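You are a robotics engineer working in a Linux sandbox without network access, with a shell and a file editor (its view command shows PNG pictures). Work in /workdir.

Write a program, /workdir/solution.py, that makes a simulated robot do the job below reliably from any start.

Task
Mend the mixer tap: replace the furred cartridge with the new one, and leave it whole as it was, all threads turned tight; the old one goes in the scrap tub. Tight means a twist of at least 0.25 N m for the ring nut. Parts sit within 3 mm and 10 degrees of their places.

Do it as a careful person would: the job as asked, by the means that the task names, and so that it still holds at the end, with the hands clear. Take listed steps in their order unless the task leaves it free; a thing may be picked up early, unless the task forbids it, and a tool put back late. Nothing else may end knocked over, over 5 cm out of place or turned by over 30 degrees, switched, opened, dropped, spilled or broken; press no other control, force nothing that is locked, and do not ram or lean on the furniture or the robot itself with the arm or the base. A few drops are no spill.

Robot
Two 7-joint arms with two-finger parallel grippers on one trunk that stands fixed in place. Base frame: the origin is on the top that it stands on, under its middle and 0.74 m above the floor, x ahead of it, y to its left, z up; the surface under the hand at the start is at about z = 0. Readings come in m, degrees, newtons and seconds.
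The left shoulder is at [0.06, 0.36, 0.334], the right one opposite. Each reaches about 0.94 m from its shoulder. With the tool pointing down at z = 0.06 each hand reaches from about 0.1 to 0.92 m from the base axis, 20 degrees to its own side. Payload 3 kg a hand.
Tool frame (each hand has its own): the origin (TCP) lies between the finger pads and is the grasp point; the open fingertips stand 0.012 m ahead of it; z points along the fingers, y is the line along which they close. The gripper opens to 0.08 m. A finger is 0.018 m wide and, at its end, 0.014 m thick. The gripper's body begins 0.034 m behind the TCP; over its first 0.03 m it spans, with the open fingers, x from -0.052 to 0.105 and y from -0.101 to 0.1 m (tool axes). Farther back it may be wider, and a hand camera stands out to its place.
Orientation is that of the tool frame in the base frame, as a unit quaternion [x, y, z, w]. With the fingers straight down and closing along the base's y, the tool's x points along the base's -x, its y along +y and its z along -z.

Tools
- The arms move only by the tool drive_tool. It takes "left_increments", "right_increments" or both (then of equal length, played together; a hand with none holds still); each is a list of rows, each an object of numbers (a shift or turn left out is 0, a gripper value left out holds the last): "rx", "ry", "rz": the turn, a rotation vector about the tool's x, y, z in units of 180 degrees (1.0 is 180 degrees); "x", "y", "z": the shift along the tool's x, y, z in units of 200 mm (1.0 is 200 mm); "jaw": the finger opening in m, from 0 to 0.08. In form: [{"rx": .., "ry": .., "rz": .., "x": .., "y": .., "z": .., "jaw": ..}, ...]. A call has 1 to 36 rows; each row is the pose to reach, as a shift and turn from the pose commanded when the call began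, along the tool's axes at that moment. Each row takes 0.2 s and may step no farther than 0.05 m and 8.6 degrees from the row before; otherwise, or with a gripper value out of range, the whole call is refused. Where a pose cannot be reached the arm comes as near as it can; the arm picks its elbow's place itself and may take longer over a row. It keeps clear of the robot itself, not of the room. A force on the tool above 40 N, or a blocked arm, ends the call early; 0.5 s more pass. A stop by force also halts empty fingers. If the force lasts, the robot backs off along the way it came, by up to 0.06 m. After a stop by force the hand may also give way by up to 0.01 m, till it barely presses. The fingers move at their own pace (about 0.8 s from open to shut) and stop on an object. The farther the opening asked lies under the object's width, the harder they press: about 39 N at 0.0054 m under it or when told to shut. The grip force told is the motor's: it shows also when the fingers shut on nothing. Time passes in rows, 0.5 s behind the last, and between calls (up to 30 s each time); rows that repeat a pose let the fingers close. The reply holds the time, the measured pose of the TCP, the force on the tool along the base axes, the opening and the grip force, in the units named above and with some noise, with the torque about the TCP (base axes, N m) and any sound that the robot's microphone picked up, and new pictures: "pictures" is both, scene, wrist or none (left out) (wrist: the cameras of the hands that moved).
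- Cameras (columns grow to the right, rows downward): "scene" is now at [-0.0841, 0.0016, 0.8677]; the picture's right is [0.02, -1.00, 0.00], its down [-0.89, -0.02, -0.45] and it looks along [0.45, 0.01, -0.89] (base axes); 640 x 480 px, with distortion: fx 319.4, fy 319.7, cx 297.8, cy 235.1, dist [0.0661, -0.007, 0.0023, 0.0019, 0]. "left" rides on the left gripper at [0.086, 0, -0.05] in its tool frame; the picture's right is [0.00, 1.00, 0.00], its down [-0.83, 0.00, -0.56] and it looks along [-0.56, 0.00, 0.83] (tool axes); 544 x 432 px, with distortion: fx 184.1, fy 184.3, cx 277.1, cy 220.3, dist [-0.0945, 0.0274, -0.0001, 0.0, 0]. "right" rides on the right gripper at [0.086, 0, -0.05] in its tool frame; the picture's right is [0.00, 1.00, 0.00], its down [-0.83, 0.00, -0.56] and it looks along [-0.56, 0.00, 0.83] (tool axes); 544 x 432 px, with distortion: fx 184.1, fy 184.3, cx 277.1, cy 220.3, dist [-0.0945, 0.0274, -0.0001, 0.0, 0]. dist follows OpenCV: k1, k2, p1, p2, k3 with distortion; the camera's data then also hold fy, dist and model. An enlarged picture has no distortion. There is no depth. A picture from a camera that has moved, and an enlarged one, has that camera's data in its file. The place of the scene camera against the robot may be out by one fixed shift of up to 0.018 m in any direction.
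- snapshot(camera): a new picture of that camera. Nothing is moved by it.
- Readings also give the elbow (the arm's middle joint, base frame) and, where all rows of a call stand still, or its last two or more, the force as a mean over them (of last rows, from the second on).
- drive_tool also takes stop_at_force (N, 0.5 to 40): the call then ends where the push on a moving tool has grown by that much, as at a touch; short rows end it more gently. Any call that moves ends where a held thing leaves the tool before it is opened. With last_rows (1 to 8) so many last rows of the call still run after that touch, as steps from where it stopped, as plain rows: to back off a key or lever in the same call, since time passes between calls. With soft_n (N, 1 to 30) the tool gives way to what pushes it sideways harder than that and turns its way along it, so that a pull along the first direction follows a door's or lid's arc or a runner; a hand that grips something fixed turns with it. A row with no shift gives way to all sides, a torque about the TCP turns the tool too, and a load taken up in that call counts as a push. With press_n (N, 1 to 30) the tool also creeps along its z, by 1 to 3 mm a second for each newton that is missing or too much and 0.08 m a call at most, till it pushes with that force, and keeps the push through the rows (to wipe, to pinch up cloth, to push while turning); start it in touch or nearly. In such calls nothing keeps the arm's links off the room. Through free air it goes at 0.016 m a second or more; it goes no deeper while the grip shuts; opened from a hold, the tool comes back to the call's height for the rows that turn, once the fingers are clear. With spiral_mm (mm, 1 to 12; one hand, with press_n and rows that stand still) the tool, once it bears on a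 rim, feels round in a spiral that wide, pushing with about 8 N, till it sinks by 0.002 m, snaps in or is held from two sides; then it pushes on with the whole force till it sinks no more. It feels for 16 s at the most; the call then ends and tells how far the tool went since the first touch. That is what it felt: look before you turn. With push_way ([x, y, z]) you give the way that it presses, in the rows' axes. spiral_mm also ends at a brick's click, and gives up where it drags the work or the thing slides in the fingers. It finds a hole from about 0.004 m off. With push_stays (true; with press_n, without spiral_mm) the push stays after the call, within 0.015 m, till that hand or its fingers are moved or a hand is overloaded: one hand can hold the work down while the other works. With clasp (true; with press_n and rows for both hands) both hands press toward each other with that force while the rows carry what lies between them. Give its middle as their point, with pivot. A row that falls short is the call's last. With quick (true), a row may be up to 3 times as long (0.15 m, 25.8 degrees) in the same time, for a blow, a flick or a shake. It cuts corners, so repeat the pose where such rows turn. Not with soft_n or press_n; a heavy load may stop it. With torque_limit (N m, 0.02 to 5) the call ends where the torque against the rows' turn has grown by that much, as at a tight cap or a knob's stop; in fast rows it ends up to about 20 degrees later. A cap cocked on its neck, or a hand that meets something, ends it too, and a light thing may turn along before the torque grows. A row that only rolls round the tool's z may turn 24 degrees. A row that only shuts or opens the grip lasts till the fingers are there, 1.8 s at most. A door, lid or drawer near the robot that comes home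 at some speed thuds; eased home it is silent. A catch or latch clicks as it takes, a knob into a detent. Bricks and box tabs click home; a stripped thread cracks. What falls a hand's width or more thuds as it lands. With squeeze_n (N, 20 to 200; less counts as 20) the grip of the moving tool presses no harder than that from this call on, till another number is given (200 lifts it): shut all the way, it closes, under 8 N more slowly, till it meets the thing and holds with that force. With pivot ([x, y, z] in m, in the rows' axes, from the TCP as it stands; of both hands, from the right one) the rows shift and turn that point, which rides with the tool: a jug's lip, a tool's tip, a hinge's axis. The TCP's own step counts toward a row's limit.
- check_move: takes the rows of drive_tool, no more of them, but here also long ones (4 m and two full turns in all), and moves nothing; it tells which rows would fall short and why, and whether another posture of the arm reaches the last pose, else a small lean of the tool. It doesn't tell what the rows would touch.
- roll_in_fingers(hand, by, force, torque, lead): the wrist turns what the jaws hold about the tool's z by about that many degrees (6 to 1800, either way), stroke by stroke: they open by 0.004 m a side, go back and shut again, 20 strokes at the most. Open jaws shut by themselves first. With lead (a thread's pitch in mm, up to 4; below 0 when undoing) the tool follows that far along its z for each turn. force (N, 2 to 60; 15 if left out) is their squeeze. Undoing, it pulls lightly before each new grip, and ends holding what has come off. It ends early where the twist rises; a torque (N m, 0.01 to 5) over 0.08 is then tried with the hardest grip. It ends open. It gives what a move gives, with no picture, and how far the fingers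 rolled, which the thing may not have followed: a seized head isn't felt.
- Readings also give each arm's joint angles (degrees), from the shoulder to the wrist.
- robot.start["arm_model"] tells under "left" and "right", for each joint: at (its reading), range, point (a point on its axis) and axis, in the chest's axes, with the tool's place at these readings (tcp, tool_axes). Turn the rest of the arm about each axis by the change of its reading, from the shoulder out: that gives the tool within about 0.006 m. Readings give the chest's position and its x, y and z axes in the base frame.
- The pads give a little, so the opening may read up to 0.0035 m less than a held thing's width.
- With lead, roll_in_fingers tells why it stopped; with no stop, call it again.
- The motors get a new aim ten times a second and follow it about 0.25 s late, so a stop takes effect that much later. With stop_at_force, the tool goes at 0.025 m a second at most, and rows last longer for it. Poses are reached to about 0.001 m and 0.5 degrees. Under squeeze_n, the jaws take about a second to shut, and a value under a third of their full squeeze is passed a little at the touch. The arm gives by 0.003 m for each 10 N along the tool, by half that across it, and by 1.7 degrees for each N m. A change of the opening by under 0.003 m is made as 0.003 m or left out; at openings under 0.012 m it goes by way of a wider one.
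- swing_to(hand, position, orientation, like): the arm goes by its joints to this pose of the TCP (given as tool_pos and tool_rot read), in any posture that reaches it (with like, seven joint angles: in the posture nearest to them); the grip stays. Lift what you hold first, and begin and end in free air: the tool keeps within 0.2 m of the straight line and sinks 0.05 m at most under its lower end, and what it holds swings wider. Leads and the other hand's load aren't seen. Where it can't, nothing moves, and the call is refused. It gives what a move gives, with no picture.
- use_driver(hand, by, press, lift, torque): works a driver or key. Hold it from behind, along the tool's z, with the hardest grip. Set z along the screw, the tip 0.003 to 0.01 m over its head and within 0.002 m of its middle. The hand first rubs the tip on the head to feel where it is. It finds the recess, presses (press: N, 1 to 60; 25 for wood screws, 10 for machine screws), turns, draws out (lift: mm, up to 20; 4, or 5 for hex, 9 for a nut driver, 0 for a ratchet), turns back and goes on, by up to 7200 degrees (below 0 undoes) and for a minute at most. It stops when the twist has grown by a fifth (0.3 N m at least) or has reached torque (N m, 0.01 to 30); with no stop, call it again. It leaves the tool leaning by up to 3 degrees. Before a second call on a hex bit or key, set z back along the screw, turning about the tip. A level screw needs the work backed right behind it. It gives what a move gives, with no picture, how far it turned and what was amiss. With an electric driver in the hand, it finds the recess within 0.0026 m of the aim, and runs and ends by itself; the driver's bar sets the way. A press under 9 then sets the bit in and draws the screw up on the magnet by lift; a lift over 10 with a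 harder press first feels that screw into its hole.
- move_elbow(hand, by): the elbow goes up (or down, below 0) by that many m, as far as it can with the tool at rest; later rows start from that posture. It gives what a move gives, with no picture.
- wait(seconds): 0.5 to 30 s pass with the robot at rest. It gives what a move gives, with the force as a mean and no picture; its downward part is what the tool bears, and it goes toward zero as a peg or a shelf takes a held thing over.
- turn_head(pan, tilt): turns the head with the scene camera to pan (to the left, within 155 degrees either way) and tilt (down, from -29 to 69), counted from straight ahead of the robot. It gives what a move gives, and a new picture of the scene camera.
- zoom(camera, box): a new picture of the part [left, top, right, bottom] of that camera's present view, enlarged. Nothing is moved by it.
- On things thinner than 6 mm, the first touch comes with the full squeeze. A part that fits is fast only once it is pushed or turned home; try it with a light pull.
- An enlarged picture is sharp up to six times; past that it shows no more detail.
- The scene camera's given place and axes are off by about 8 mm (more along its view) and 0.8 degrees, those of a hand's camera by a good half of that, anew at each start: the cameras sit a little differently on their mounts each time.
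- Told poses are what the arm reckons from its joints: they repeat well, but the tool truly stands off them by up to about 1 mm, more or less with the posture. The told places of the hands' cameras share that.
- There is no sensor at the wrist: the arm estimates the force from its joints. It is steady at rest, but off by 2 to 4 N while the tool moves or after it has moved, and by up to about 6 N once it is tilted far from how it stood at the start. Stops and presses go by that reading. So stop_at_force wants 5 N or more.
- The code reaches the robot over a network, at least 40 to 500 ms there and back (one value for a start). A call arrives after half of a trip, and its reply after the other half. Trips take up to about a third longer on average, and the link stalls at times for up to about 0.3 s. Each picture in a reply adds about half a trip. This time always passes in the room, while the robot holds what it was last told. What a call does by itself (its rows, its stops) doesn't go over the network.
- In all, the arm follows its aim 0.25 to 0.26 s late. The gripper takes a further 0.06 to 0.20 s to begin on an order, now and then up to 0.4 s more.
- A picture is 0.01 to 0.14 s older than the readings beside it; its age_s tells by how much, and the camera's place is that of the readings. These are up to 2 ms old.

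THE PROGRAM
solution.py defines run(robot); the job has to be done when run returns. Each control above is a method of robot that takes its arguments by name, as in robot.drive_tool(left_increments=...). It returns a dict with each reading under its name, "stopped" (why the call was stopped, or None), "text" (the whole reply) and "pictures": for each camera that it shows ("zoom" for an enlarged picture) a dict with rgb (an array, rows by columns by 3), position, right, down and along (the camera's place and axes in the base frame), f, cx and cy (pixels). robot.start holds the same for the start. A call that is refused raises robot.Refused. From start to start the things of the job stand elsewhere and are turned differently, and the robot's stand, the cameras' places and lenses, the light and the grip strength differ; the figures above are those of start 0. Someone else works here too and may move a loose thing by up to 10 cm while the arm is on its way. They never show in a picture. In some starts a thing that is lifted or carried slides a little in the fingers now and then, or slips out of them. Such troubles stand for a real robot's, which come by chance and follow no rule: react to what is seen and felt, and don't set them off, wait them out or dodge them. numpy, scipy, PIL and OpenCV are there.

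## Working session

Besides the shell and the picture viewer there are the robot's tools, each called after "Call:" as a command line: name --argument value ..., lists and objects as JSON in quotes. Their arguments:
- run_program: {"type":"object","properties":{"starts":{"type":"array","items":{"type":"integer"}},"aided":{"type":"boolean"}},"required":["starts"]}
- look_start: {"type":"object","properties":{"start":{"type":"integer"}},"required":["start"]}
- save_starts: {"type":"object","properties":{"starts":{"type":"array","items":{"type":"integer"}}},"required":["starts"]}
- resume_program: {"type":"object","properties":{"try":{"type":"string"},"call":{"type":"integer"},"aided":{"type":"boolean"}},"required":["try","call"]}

Start 0 reads:
time_s: 0.0
left_tool_pos: [0.5026, 0.4343, 0.3799]
left_tool_rot: [0.0, 1.0, 0.0, 0.0]
left_wrist_force: [0.0, 0.0, 0.1]
left_moment: [0.0, 0.0, 0.0]
left_gripper_width: 0.08
left_grasp_force: 0.0
left_joint angles: [-8.4, -19.0, -1.0, 131.8, -0.4, 67.2, -9.3]
left_elbow: [0.0351, 0.358, 0.66]
right_tool_pos: [0.6344, -0.1147, 0.4243]
right_tool_rot: [0.0, 1.0, 0.001, 0.0]
right_wrist_force: [0.1, 0.0, 0.0]
right_moment: [-0.01, -0.02, 0.0]
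right_gripper_width: 0.08
right_grasp_force: 0.0
right_joint angles: [18.6, 11.5, 5.0, 90.1, -0.9, 78.4, 23.7]
right_elbow: [0.1939, -0.307, 0.6272]
chest position: [0.0001, -0.0001, 0.3341]
chest axes: [[1.0, 0.0, 0.0], [0.0, 1.0, 0.0], [0.0, 0.0, 1.0]]
head pan, tilt: [1.2, 63.1]
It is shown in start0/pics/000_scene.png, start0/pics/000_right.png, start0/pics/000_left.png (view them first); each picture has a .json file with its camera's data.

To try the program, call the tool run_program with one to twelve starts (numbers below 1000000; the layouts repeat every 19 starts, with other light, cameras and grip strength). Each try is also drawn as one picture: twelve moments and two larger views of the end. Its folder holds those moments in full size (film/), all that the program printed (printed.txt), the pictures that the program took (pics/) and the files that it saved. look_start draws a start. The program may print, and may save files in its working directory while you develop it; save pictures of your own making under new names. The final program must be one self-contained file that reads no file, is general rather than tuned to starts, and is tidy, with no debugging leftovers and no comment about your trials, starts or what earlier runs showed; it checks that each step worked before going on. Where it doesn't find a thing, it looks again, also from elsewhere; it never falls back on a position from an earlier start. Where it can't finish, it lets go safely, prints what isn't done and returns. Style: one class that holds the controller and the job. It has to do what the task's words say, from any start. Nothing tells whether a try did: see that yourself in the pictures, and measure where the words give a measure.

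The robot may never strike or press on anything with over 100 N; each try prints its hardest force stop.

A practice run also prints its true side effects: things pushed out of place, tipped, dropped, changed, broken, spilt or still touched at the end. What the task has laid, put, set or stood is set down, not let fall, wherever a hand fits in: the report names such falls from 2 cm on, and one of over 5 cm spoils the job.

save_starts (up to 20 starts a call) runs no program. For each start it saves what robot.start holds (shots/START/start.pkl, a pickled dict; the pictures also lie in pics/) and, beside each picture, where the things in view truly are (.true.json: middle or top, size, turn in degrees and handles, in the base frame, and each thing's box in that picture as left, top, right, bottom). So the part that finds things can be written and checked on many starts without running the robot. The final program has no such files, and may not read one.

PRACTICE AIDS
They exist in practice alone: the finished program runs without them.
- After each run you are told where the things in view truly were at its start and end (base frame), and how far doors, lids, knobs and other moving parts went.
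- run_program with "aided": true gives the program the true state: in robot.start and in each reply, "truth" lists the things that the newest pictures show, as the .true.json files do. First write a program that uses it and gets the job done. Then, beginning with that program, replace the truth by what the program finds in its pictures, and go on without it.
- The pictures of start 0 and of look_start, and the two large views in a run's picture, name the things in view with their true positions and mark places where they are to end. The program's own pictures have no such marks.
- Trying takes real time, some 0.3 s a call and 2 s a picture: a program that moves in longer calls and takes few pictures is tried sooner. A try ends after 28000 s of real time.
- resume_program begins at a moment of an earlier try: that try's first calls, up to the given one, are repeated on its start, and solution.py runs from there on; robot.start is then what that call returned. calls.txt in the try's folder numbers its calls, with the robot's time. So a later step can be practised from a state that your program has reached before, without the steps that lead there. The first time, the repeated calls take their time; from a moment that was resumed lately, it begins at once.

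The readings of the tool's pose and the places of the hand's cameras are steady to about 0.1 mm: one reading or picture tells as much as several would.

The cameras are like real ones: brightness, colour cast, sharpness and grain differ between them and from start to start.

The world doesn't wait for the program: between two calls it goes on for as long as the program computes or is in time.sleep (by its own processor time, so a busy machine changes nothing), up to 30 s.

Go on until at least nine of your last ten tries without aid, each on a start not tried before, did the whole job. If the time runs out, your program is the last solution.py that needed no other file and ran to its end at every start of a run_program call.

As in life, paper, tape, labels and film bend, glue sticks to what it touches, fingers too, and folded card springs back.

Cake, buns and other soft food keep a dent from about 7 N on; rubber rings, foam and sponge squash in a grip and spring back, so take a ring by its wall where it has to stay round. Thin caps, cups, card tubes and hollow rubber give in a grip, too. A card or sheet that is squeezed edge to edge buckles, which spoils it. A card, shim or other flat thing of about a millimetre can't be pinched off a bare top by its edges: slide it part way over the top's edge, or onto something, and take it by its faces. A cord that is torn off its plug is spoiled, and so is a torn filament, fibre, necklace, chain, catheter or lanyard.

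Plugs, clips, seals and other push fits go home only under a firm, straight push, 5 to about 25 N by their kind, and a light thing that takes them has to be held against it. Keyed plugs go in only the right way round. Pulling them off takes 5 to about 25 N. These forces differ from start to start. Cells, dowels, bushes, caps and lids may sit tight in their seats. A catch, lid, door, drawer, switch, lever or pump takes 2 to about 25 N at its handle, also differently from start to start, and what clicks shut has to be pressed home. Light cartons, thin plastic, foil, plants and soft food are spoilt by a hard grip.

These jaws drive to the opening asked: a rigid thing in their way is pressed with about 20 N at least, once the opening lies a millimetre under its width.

```bash
cd /workdir; ls -laR . | head -50; cat start0/pics/*.json; nproc; free -g; python3 -c "import numpy, scipy, cv2, PIL; print(numpy.__version__, scipy.__version__, cv2.__version__, PIL.__version__)"; python3 --version
```

```text
.:
total 16
drwxr-xr-x  4 agent agent 4096 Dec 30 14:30 .
drwxr-xr-x 22 root  root  4096 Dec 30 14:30 ..
drwxr-xr-x  2 agent agent 4096 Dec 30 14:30 pics
drwxr-xr-x  3 agent agent 4096 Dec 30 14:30 start0

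./pics:
total 8
drwxr-xr-x 2 agent agent 4096 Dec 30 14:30 .
drwxr-xr-x 4 agent agent 4096 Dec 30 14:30 ..

./start0:
total 12
drwxr-xr-x 3 agent agent 4096 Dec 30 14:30 .
drwxr-xr-x 4 agent agent 4096 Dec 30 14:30 ..
drwxr-xr-x 2 agent agent 4096 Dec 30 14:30 pics

./start0/pics:
total 864
drwxr-xr-x 2 agent agent   4096 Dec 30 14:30 .
drwxr-xr-x 3 agent agent   4096 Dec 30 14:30 ..
-rw-r--r-- 1 agent agent    268 Jan  1  1970 000_left.json
-rw-r--r-- 1 agent agent 256692 Jan  1  1970 000_left.png
-rw-r--r-- 1 agent agent    273 Jan  1  1970 000_right.json
-rw-r--r-- 1 agent agent 266418 Jan  1  1970 000_right.png
-rw-r--r-- 1 agent agent    275 Jan  1  1970 000_scene.json
-rw-r--r-- 1 agent agent 333143 Jan  1  1970 000_scene.png
{"position": [0.4159, 0.4344, 0.4298], "right": [0.0003, 1.0, 0.0013], "down": [0.828, -0.001, 0.5607], "along": [0.5607, 0.0009, -0.828], "f": 184.1, "cx": 277.1, "cy": 220.3, "fy": 184.3, "dist": [-0.0945, 0.0274, -0.0001, 0.0, 0], "model": "radial", "age_s": 0.048}{"position": [0.5488, -0.1154, 0.4743], "right": [-0.0004, 1.0, 0.0035], "down": [0.8282, -0.0017, 0.5605], "along": [0.5605, 0.0031, -0.8282], "f": 184.1, "cx": 277.1, "cy": 220.3, "fy": 184.3, "dist": [-0.0945, 0.0274, -0.0001, 0.0, 0], "model": "radial", "age_s": 0.027}{"position": [-0.0841, 0.0016, 0.8677], "right": [0.0206, -0.9998, 0.0], "down": [-0.8917, -0.0184, -0.4522], "along": [0.4521, 0.0093, -0.8919], "f": 319.4, "cx": 297.8, "cy": 235.1, "fy": 319.7, "dist": [0.0661, -0.007, 0.0023, 0.0019, 0], "model": "radial", "age_s": 0.04}2
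               total        used        free      shared  buff/cache   available
Mem:               3           0           3           0           0           3
Swap:              0           0           0
2.3.5 1.16.1 4.12.0 12.3.0
Python 3.13.15
```

View /workdir/start0/pics/000_scene.png

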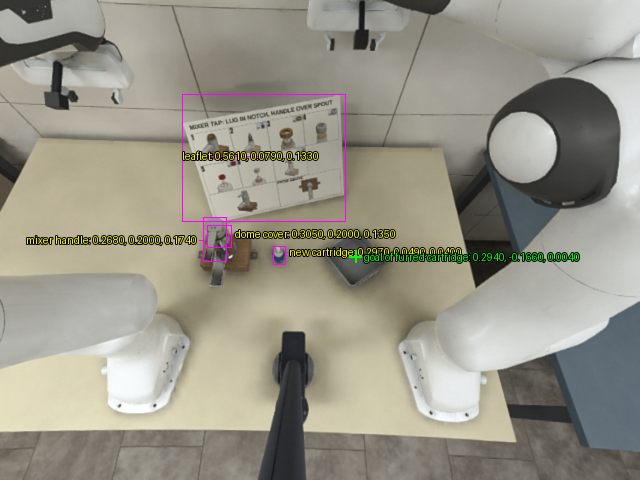

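View /workdir/start0/pics/000_right.png

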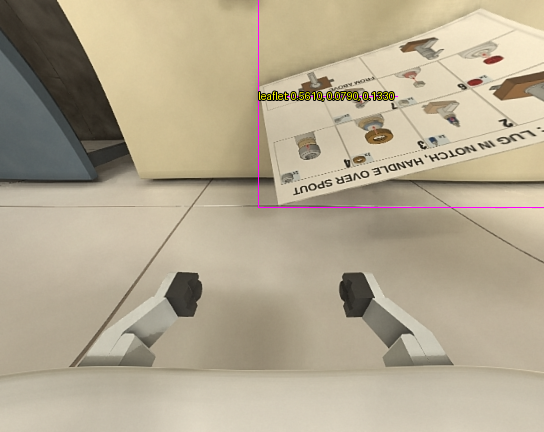

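View /workdir/start0/pics/000_left.png

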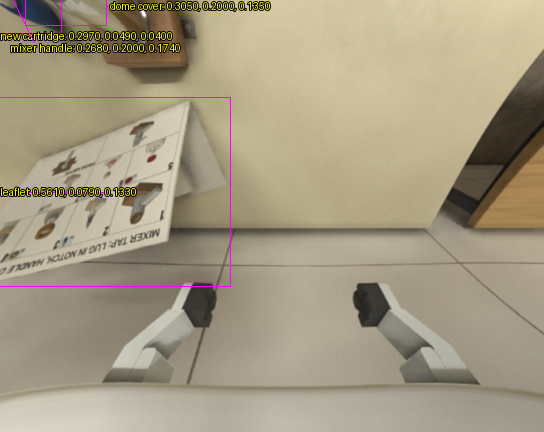

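Call:
save_starts --starts '[0,1,2,3,4,5,6,7,8,9,10,11,12,13,14,15,16,17,18]'

```text
shots/0: start.pkl, pics/000_scene.true.json, pics/000_right.true.json, pics/000_left.true.json
shots/1: start.pkl, pics/000_scene.true.json, pics/000_right.true.json, pics/000_left.true.json
shots/2: start.pkl, pics/000_scene.true.json, pics/000_right.true.json, pics/000_left.true.json
shots/3: start.pkl, pics/000_scene.true.json, pics/000_right.true.json, pics/000_left.true.json
shots/4: start.pkl, pics/000_scene.true.json, pics/000_right.true.json, pics/000_left.true.json
shots/5: start.pkl, pics/000_scene.true.json, pics/000_right.true.json, pics/000_left.true.json
shots/6: start.pkl, pics/000_scene.true.json, pics/000_right.true.json, pics/000_left.true.json
shots/7: start.pkl, pics/000_scene.true.json, pics/000_right.true.json, pics/000_left.true.json
shots/8: start.pkl, pics/000_scene.true.json, pics/000_right.true.json, pics/000_left.true.json
shots/9: start.pkl, pics/000_scene.true.json, pics/000_right.true.json, pics/000_left.true.json
shots/10: start.pkl, pics/000_scene.true.json, pics/000_right.true.json, pics/000_left.true.json
shots/11: start.pkl, pics/000_scene.true.json, pics/000_right.true.json, pics/000_left.true.json
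shots/12: start.pkl, pics/000_scene.true.json, pics/000_right.true.json, pics/000_left.true.json
shots/13: start.pkl, pics/000_scene.true.json, pics/000_right.true.json, pics/000_left.true.json
shots/14: start.pkl, pics/000_scene.true.json, pics/000_right.true.json, pics/000_left.true.json
shots/15: start.pkl, pics/000_scene.true.json, pics/000_right.true.json, pics/000_left.true.json
shots/16: start.pkl, pics/000_scene.true.json, pics/000_right.true.json, pics/000_left.true.json
shots/17: start.pkl, pics/000_scene.true.json, pics/000_right.true.json, pics/000_left.true.json
shots/18: start.pkl, pics/000_scene.true.json, pics/000_right.true.json, pics/000_left.true.json
```

```bash
cd /workdir; cat > solution.py <<'EOF'
import numpy as np, pickle
from PIL import Image
def run(robot):
    s = robot.start
    for k,v in s.items():
        if k!='pictures': print(k, repr(v)[:3000])
    for k,v in s['pictures'].items():
        print(k, {a:(b if a!='rgb' else b.shape) for a,b in v.items()})
    for box in ([175,85,355,225],[180,100,270,170],[255,90,345,160],[195,150,285,220],[265,140,355,210],[180,205,300,295],[255,235,305,275],[315,225,400,290]):
        r = robot.zoom(camera='scene', box=box)
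        print(r['text'])
        print({a:(b if a!='rgb' else b.shape) for a,b in r['pictures']['zoom'].items()})
EOF
```

```text
(no output)
```

Call:
run_program --starts '[0]' --aided true

```text
start 0: the program ran to its end; ended at 2 s after 8 calls; force stops 0; side effects: none; picture: runs/002_start0/film.png
truly, at the start (base frame, m): new cartridge middle [0.297, 0.049, 0.04], turned -61.0 degrees; dome cover middle [0.305, 0.2, 0.135], turned -90.0 degrees; mixer handle middle [0.268, 0.2, 0.174], turned -90.0 degrees; scrap tub top [0.294, -0.166, 0.004], turned -54.0 degrees; leaflet middle [0.561, 0.079, 0.133], turned -74.0 degrees
truly, at the end (base frame, m): new cartridge middle [0.297, 0.049, 0.04], turned -61.0 degrees; dome cover middle [0.305, 0.2, 0.135], turned -90.0 degrees; mixer handle middle [0.268, 0.2, 0.174], turned -90.0 degrees; scrap tub top [0.294, -0.166, 0.004], turned -54.0 degrees; leaflet middle [0.561, 0.079, 0.133], turned -74.0 degrees
el': 'radial', 'age_s': 0.048, 'rgb': (432, 544, 3)}
3.47 times; it has an f, cx and cy of its own
{'position': array([-0.0841,  0.0016,  0.8677]), 'right': array([ 0.0206, -0.9998,  0.    ]), 'down': array([-0.8917, -0.0184, -0.4522]), 'along': array([ 0.4521,  0.0093, -0.8919]), 'f': 1109.4, 'cx': 432.6, 'cy': 515.0, 'age_s': 0.05, 'rgb': (480, 640, 3)}
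6.93 times; it has an f, cx and cy of its own
{'position': array([-0.0841,  0.0016,  0.8677]), 'right': array([ 0.0206, -0.9998,  0.    ]), 'down': array([-0.8917, -0.0184, -0.4522]), 'along': array([ 0.4521,  0.0093, -0.8919]), 'f': 2213.5, 'cx': 820.6, 'cy': 927.3, 'age_s': 0.025, 'rgb': (480, 640, 3)}
6.98 times; it has an f, cx and cy of its own
{'position': array([-0.0841,  0.0016,  0.8677]), 'right': array([ 0.0206, -0.9998,  0.    ]), 'down': array([-0.8917, -0.0184, -0.4522]), 'along': array([ 0.4521,  0.0093, -0.8919]), 'f': 2229.1, 'cx': 305.2, 'cy': 1001.7, 'age_s': 0.032, 'rgb': (480, 640, 3)}
6.88 times; it has an f, cx and cy of its own
{'position': array([-0.0841,  0.0016,  0.8677]), 'right': array([ 0.0206, -0.9998,  0.    ]), 'down': array([-0.8917, -0.0184, -0.4522]), 'along': array([ 0.4521,  0.0093, -0.8919]), 'f': 2198.1, 'cx': 715.8, 'cy': 583.5, 'age_s': 0.029, 'rgb': (480, 640, 3)}
6.89 times; it has an f, cx and cy of its own
{'position': array([-0.0841,  0.0016,  0.8677]), 'right': array([ 0.0206, -0.9998,  0.    ]), 'down': array([-0.8917, -0.0184, -0.4522]), 'along': array([ 0.4521,  0.0093, -0.8919]), 'f': 2200.6, 'cx': 236.3, 'cy': 652.1, 'age_s': 0.027, 'rgb': (480, 640, 3)}
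5.35 times; it has an f, cx and cy of its own
{'position': array([-0.0841,  0.0016,  0.8677]), 'right': array([ 0.0206, -0.9998,  0.    ]), 'down': array([-0.8917, -0.0184, -0.4522]), 'along': array([ 0.4521,  0.0093, -0.8919]), 'f': 1708.6, 'cx': 627.0, 'cy': 160.9, 'age_s': 0.034, 'rgb': (480, 640, 3)}
12.03 times; it has an f, cx and cy of its own
{'position': array([-0.0841,  0.0016,  0.8677]), 'right': array([ 0.0206, -0.9998,  0.    ]), 'down': array([-0.8917, -0.0184, -0.4522]), 'along': array([ 0.4521,  0.0093, -0.8919]), 'f': 3843.4, 'cx': 534.1, 'cy': 0.9, 'age_s': 0.042, 'rgb': (480, 640, 3)}
7.42 times; it has an f, cx and cy of its own
{'position': array([-0.0841,  0.0016,  0.8677]), 'right': array([ 0.0206, -0.9998,  0.    ]), 'down': array([-0.8917, -0.0184, -0.4522]), 'along': array([ 0.4521,  0.0093, -0.8919]), 'f': 2368.5, 'cx': -119.6, 'cy': 74.9, 'age_s': 0.039, 'rgb': (480, 640, 3)}
```

```bash
cd /workdir; ls -R runs/002_start0; cat runs/002_start0/printed.txt | cut -c1-3000 | head -60; cat runs/002_start0/calls.txt; cat shots/0/pics/000_scene.true.json
```

```text
runs/002_start0:
calls.txt
film
film.png
pics
printed.txt
solution.py

runs/002_start0/film:
00_0s.png
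01_0s.png
02_0s.png
03_0s.png
04_0s.png
05_0s.png
06_2s.png
07_2s.png
08_2s.png
09_2s.png
10_2s.png
11_2s.png

runs/002_start0/pics:
000_left.json
000_left.png
000_right.json
000_right.png
000_scene.json
000_scene.png
001_zoom.json
001_zoom.png
002_zoom.json
002_zoom.png
003_zoom.json
003_zoom.png
004_zoom.json
004_zoom.png
005_zoom.json
005_zoom.png
006_zoom.json
006_zoom.png
007_zoom.json
007_zoom.png
008_zoom.json
008_zoom.png
stopped None
text 'time_s: 0.0\nleft_tool_pos: [0.5026, 0.4343, 0.3799]\nleft_tool_rot: [0.0, 1.0, 0.0, 0.0]\nleft_wrist_force: [0.0, 0.0, 0.1]\nleft_moment: [0.0, 0.0, 0.0]\nleft_gripper_width: 0.08\nleft_grasp_force: 0.0\nleft_joint angles: [-8.4, -19.0, -1.0, 131.8, -0.4, 67.2, -9.3]\nleft_elbow: [0.0351, 0.358, 0.66]\nright_tool_pos: [0.6344, -0.1147, 0.4243]\nright_tool_rot: [0.0, 1.0, 0.001, 0.0]\nright_wrist_force: [0.1, 0.0, 0.0]\nright_moment: [-0.01, -0.02, 0.0]\nright_gripper_width: 0.08\nright_grasp_force: 0.0\nright_joint angles: [18.6, 11.5, 5.0, 90.1, -0.9, 78.4, 23.7]\nright_elbow: [0.1939, -0.307, 0.6272]\nchest position: [0.0001, -0.0001, 0.3341]\nchest axes: [[1.0, 0.0, 0.0], [0.0, 1.0, 0.0], [0.0, 0.0, 1.0]]\nhead pan, tilt: [1.2, 63.1]'
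time_s 0.0
left_tool_pos [0.5026, 0.4343, 0.3799]
left_tool_rot [0.0, 1.0, 0.0, 0.0]
left_wrist_force [0.0, 0.0, 0.1]
left_moment [0.0, 0.0, 0.0]
left_gripper_width 0.08
left_grasp_force 0.0
left_joint angles [-8.4, -19.0, -1.0, 131.8, -0.4, 67.2, -9.3]
left_elbow [0.0351, 0.358, 0.66]
right_tool_pos [0.6344, -0.1147, 0.4243]
right_tool_rot [0.0, 1.0, 0.001, 0.0]
right_wrist_force [0.1, 0.0, 0.0]
right_moment [-0.01, -0.02, 0.0]
right_gripper_width 0.08
right_grasp_force 0.0
right_joint angles [18.6, 11.5, 5.0, 90.1, -0.9, 78.4, 23.7]
right_elbow [0.1939, -0.307, 0.6272]
chest position [0.0001, -0.0001, 0.3341]
chest axes [[1.0, 0.0, 0.0], [0.0, 1.0, 0.0], [0.0, 0.0, 1.0]]
head pan, tilt [1.2, 63.1]
truth [{'name': 'new cartridge', 'centre': [0.297, 0.049, 0.04], 'size': [0.035, 0.037, 0.079], 'yaw': -61.0, 'tilt': 0, 'foot_top_z': [0.0, 0.079]}, {'name': 'dome cover', 'centre': [0.305, 0.2, 0.135], 'size': [0.056, 0.056, 0.034], 'yaw': -90.0, 'tilt': 0, 'foot_top_z': [0.118, 0.152]}, {'name': 'mixer handle', 'centre': [0.268, 0.2, 0.174], 'size': [0.046, 0.119, 0.036], 'yaw': -90.0, 'tilt': 0, 'foot_top_z': [0.156, 0.192]}, {'name': 'scrap tub', 'top': [0.294, -0.166, 0.004], 'size': [0.114, 0.114], 'yaw': -54.0}, {'name': 'leaflet', 'centre': [0.561, 0.079, 0.133], 'size': [0.42, 0.193, 0.265], 'yaw': -74.0, 'tilt': 0, 'foot_top_z': [0.0, 0.265]}]
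arm_model {'left': {'at': [-8.39, -19.04, -1.04, 131.83, -0.36, 67.22, -9.26], 'range': [[-164.0, 164.0], [-99.0, 99.0], [-164.0, 164.0], [6.0, 174.0], [-164.0, 164.0], [-33.0, 179.0], [-209.0, 119.0]], 'point': [[0.06, 0.36, 0.0], [0.06, 0.36, 0.0], [-0.042, 0.345, 0.2987], [0.0349, 0.3578, 0.3257], [0.4158, 0.4203, 0.253], [0.4158, 0.4203, 0.253], [0.5027, 0.4344, 0.146]], 'axis': [[0.0, 0.0, -1.0], [-0.1459, 0.9893, 0.0], [0.3228, 0.0476, -0.9453], [-0.1629, 0.9866, -0.0059], [-0.91, -0.1479, 0.3873], [-0.1605, 0.987, -0.0001], [0.0001, 0.0001, 1.0]], 'slides': [False, False, False, False, False, False, False], 'tcp': [0.5026, 0.4344, 0.046], 'tool_axes': [[-1.0, 0.0004, 0.0001], [0.0004, 1.0, -0.0001], [-0.0001, -0.0001, -1.0]]}, 'right': {'at': [18.64, 11.52, 4.99, 90.08, -0.89, 78.41, 23.7], 'range': [[-164.0, 164.0], [-99.0, 99.0], [-164.0, 164.0], [6.0, 174.0], [-164.0, 164.0], [-33.0, 179.0], [-209.0, 119.0]], 'point': [[0.06, -0.36, 0.0], [0.06, -0.36, 0.0], [0.1198, -0.3398, 0.3097], [0.1938, -0.3073, 0.2933], [0.5539, -0.1506, 0.2972], [0.5539, -0.1506, 0.2972], [0.6345, -0.115, 0.1902]], 'axis': [[0.0, 0.0, 1.0], [-0.3195, 0.9476, 0.0], [0.1892, 0.0638, 0.9799], [-0.3992, 0.9167, 0.0174], [0.8969, 0.3943, -0.2002], [-0.4021, 0.9156, 0.0021], [-0.0002, 0.0022, -1.0]], 'slides': [False, False, False, False, False, False, False], 'tcp': [0.6344, -0.1147, 0.0902], 'tool_axes': [[-1.0, -0.0001, 0.0002], [-0.0001, 1.0, 0.0022], [-0.0002, 0.0022, -1.0]]}}
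scene {'position': array([-0.0841,  0.0016,  0.8677]), 'right': array([ 0.0206, -0.9998,  0.    ]), 'down': array([-0.8917, -0.0184, -0.4522]), 'along': array([ 0.4521,  0.0093, -0.8919]), 'f': 319.4, 'cx': 297.8, 'cy': 235.1, 'fy': 319.7, 'dist': array([ 0.0661, -0.007 ,  0.0023,  0.0019,  0.    ]), 'model': 'radial', 'age_s': 0.04, 'rgb': (480, 640, 3)}
right {'position': array([ 0.5488, -0.1154,  0.4743]), 'right': array([-4.0e-04,  1.0e+00,  3.5e-03]), 'down': array([ 0.8282, -0.0017,  0.5605]), 'along': array([ 0.5605,  0.0031, -0.8282]), 'f': 184.1, 'cx': 277.1, 'cy': 220.3, 'fy': 184.3, 'dist': array([-0.0945,  0.0274, -0.0001,  0.    ,  0.    ]), 'model': 'radial', 'age_s': 0.027, 'rgb': (432, 544, 3)}
left {'position': array([0.4159, 0.4344, 0.4298]), 'right': array([3.0e-04, 1.0e+00, 1.3e-03]), 'down': array([ 0.828 , -0.001 ,  0.5607]), 'along': array([ 0.5607,  0.0009, -0.828 ]), 'f': 184.1, 'cx': 277.1, 'cy': 220.3, 'fy': 184.3, 'dist': array([-0.0945,  0.0274, -0.0001,  0.    ,  0.    ]), 'model': 'radial', 'age_s': 0.048, 'rgb': (432, 544, 3)}
3.47 times; it has an f, cx and cy of its own
{'position': array([-0.0841,  0.0016,  0.8677]), 'right': array([ 0.0206, -0.9998,  0.    ]), 'down': array([-0.8917, -0.0184, -0.4522]), 'along': array([ 0.4521,  0.0093, -0.8919]), 'f': 1109.4, 'cx': 432.6, 'cy': 515.0, 'age_s': 0.05, 'rgb': (480, 640, 3)}
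6.93 times; it has an f, cx and cy of its own
{'position': array([-0.0841,  0.0016,  0.8677]), 'right': array([ 0.0206, -0.9998,  0.    ]), 'down': array([-0.8917, -0.0184, -0.4522]), 'along': array([ 0.4521,  0.0093, -0.8919]), 'f': 2213.5, 'cx': 820.6, 'cy': 927.3, 'age_s': 0.025, 'rgb': (480, 640, 3)}
6.98 times; it has an f, cx and cy of its own
{'position': array([-0.0841,  0.0016,  0.8677]), 'right': array([ 0.0206, -0.9998,  0.    ]), 'down': array([-0.8917, -0.0184, -0.4522]), 'along': array([ 0.4521,  0.0093, -0.8919]), 'f': 2229.1, 'cx': 305.2, 'cy': 1001.7, 'age_s': 0.032, 'rgb': (480, 640, 3)}
6.88 times; it has an f, cx and cy of its own
{'position': array([-0.0841,  0.0016,  0.8677]), 'right': array([ 0.0206, -0.9998,  0.    ]), 'down': array([-0.8917, -0.0184, -0.4522]), 'along': array([ 0.4521,  0.0093, -0.8919]), 'f': 2198.1, 'cx': 715.8, 'cy': 583.5, 'age_s': 0.029, 'rgb': (480, 640, 3)}
6.89 times; it has an f, cx and cy of its own
{'position': array([-0.0841,  0.0016,  0.8677]), 'right': array([ 0.0206, -0.9998,  0.    ]), 'down': array([-0.8917, -0.0184, -0.4522]), 'along': array([ 0.4521,  0.0093, -0.8919]), 'f': 2200.6, 'cx': 236.3, 'cy': 652.1, 'age_s': 0.027, 'rgb': (480, 640, 3)}
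5.35 times; it has an f, cx and cy of its own
{'position': array([-0.0841,  0.0016,  0.8677]), 'right': array([ 0.0206, -0.9998,  0.    ]), 'down': array([-0.8917, -0.0184, -0.4522]), 'along': array([ 0.4521,  0.0093, -0.8919]), 'f': 1708.6, 'cx': 627.0, 'cy': 160.9, 'age_s': 0.034, 'rgb': (480, 640, 3)}
12.03 times; it has an f, cx and cy of its own
{'position': array([-0.0841,  0.0016,  0.8677]), 'right': array([ 0.0206, -0.9998,  0.    ]), 'down': array([-0.8917, -0.0184, -0.4522]), 'along': array([ 0.4521,  0.0093, -0.8919]), 'f': 3843.4, 'cx': 534.1, 'cy': 0.9, 'age_s': 0.042, 'rgb': (480, 640, 3)}
7.42 times; it has an f, cx and cy of its own
{'position': array([-0.0841,  0.0016,  0.8677]), 'right': array([ 0.0206, -0.9998,  0.    ]), 'down': array([-0.8917, -0.0184, -0.4522]), 'along': array([ 0.4521,  0.0093, -0.8919]), 'f': 2368.5, 'cx': -119.6, 'cy': 74.9, 'age_s': 0.039, 'rgb': (480, 640, 3)}
1 0.1 s zoom
2 0.3 s zoom
3 0.6 s zoom
4 0.8 s zoom
5 1.1 s zoom
6 1.3 s zoom
7 1.5 s zoom
8 1.8 s zoom
{"time_s": 0.0, "things": [{"name": "new cartridge", "centre": [0.297, 0.049, 0.04], "size": [0.035, 0.037, 0.079], "yaw": -61.0, "tilt": 0, "foot_top_z": [0.0, 0.079], "box": [273, 246, 285, 264]}, {"name": "dome cover", "centre": [0.305, 0.2, 0.135], "size": [0.056, 0.056, 0.034], "yaw": -90.0, "tilt": 0, "foot_top_z": [0.118, 0.152], "box": [207, 225, 231, 247]}, {"name": "mixer handle", "centre": [0.268, 0.2, 0.174], "size": [0.046, 0.119, 0.036], "yaw": -90.0, "tilt": 0, "foot_top_z": [0.156, 0.192], "box": [203, 217, 226, 261]}, {"name": "scrap tub", "top": [0.294, -0.166, 0.004], "size": [0.114, 0.114], "yaw": -54.0}, {"name": "leaflet", "centre": [0.561, 0.079, 0.133], "size": [0.42, 0.193, 0.265], "yaw": -74.0, "tilt": 0, "foot_top_z": [0.0, 0.265], "box": [182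, 94, 345, 221]}]}
```

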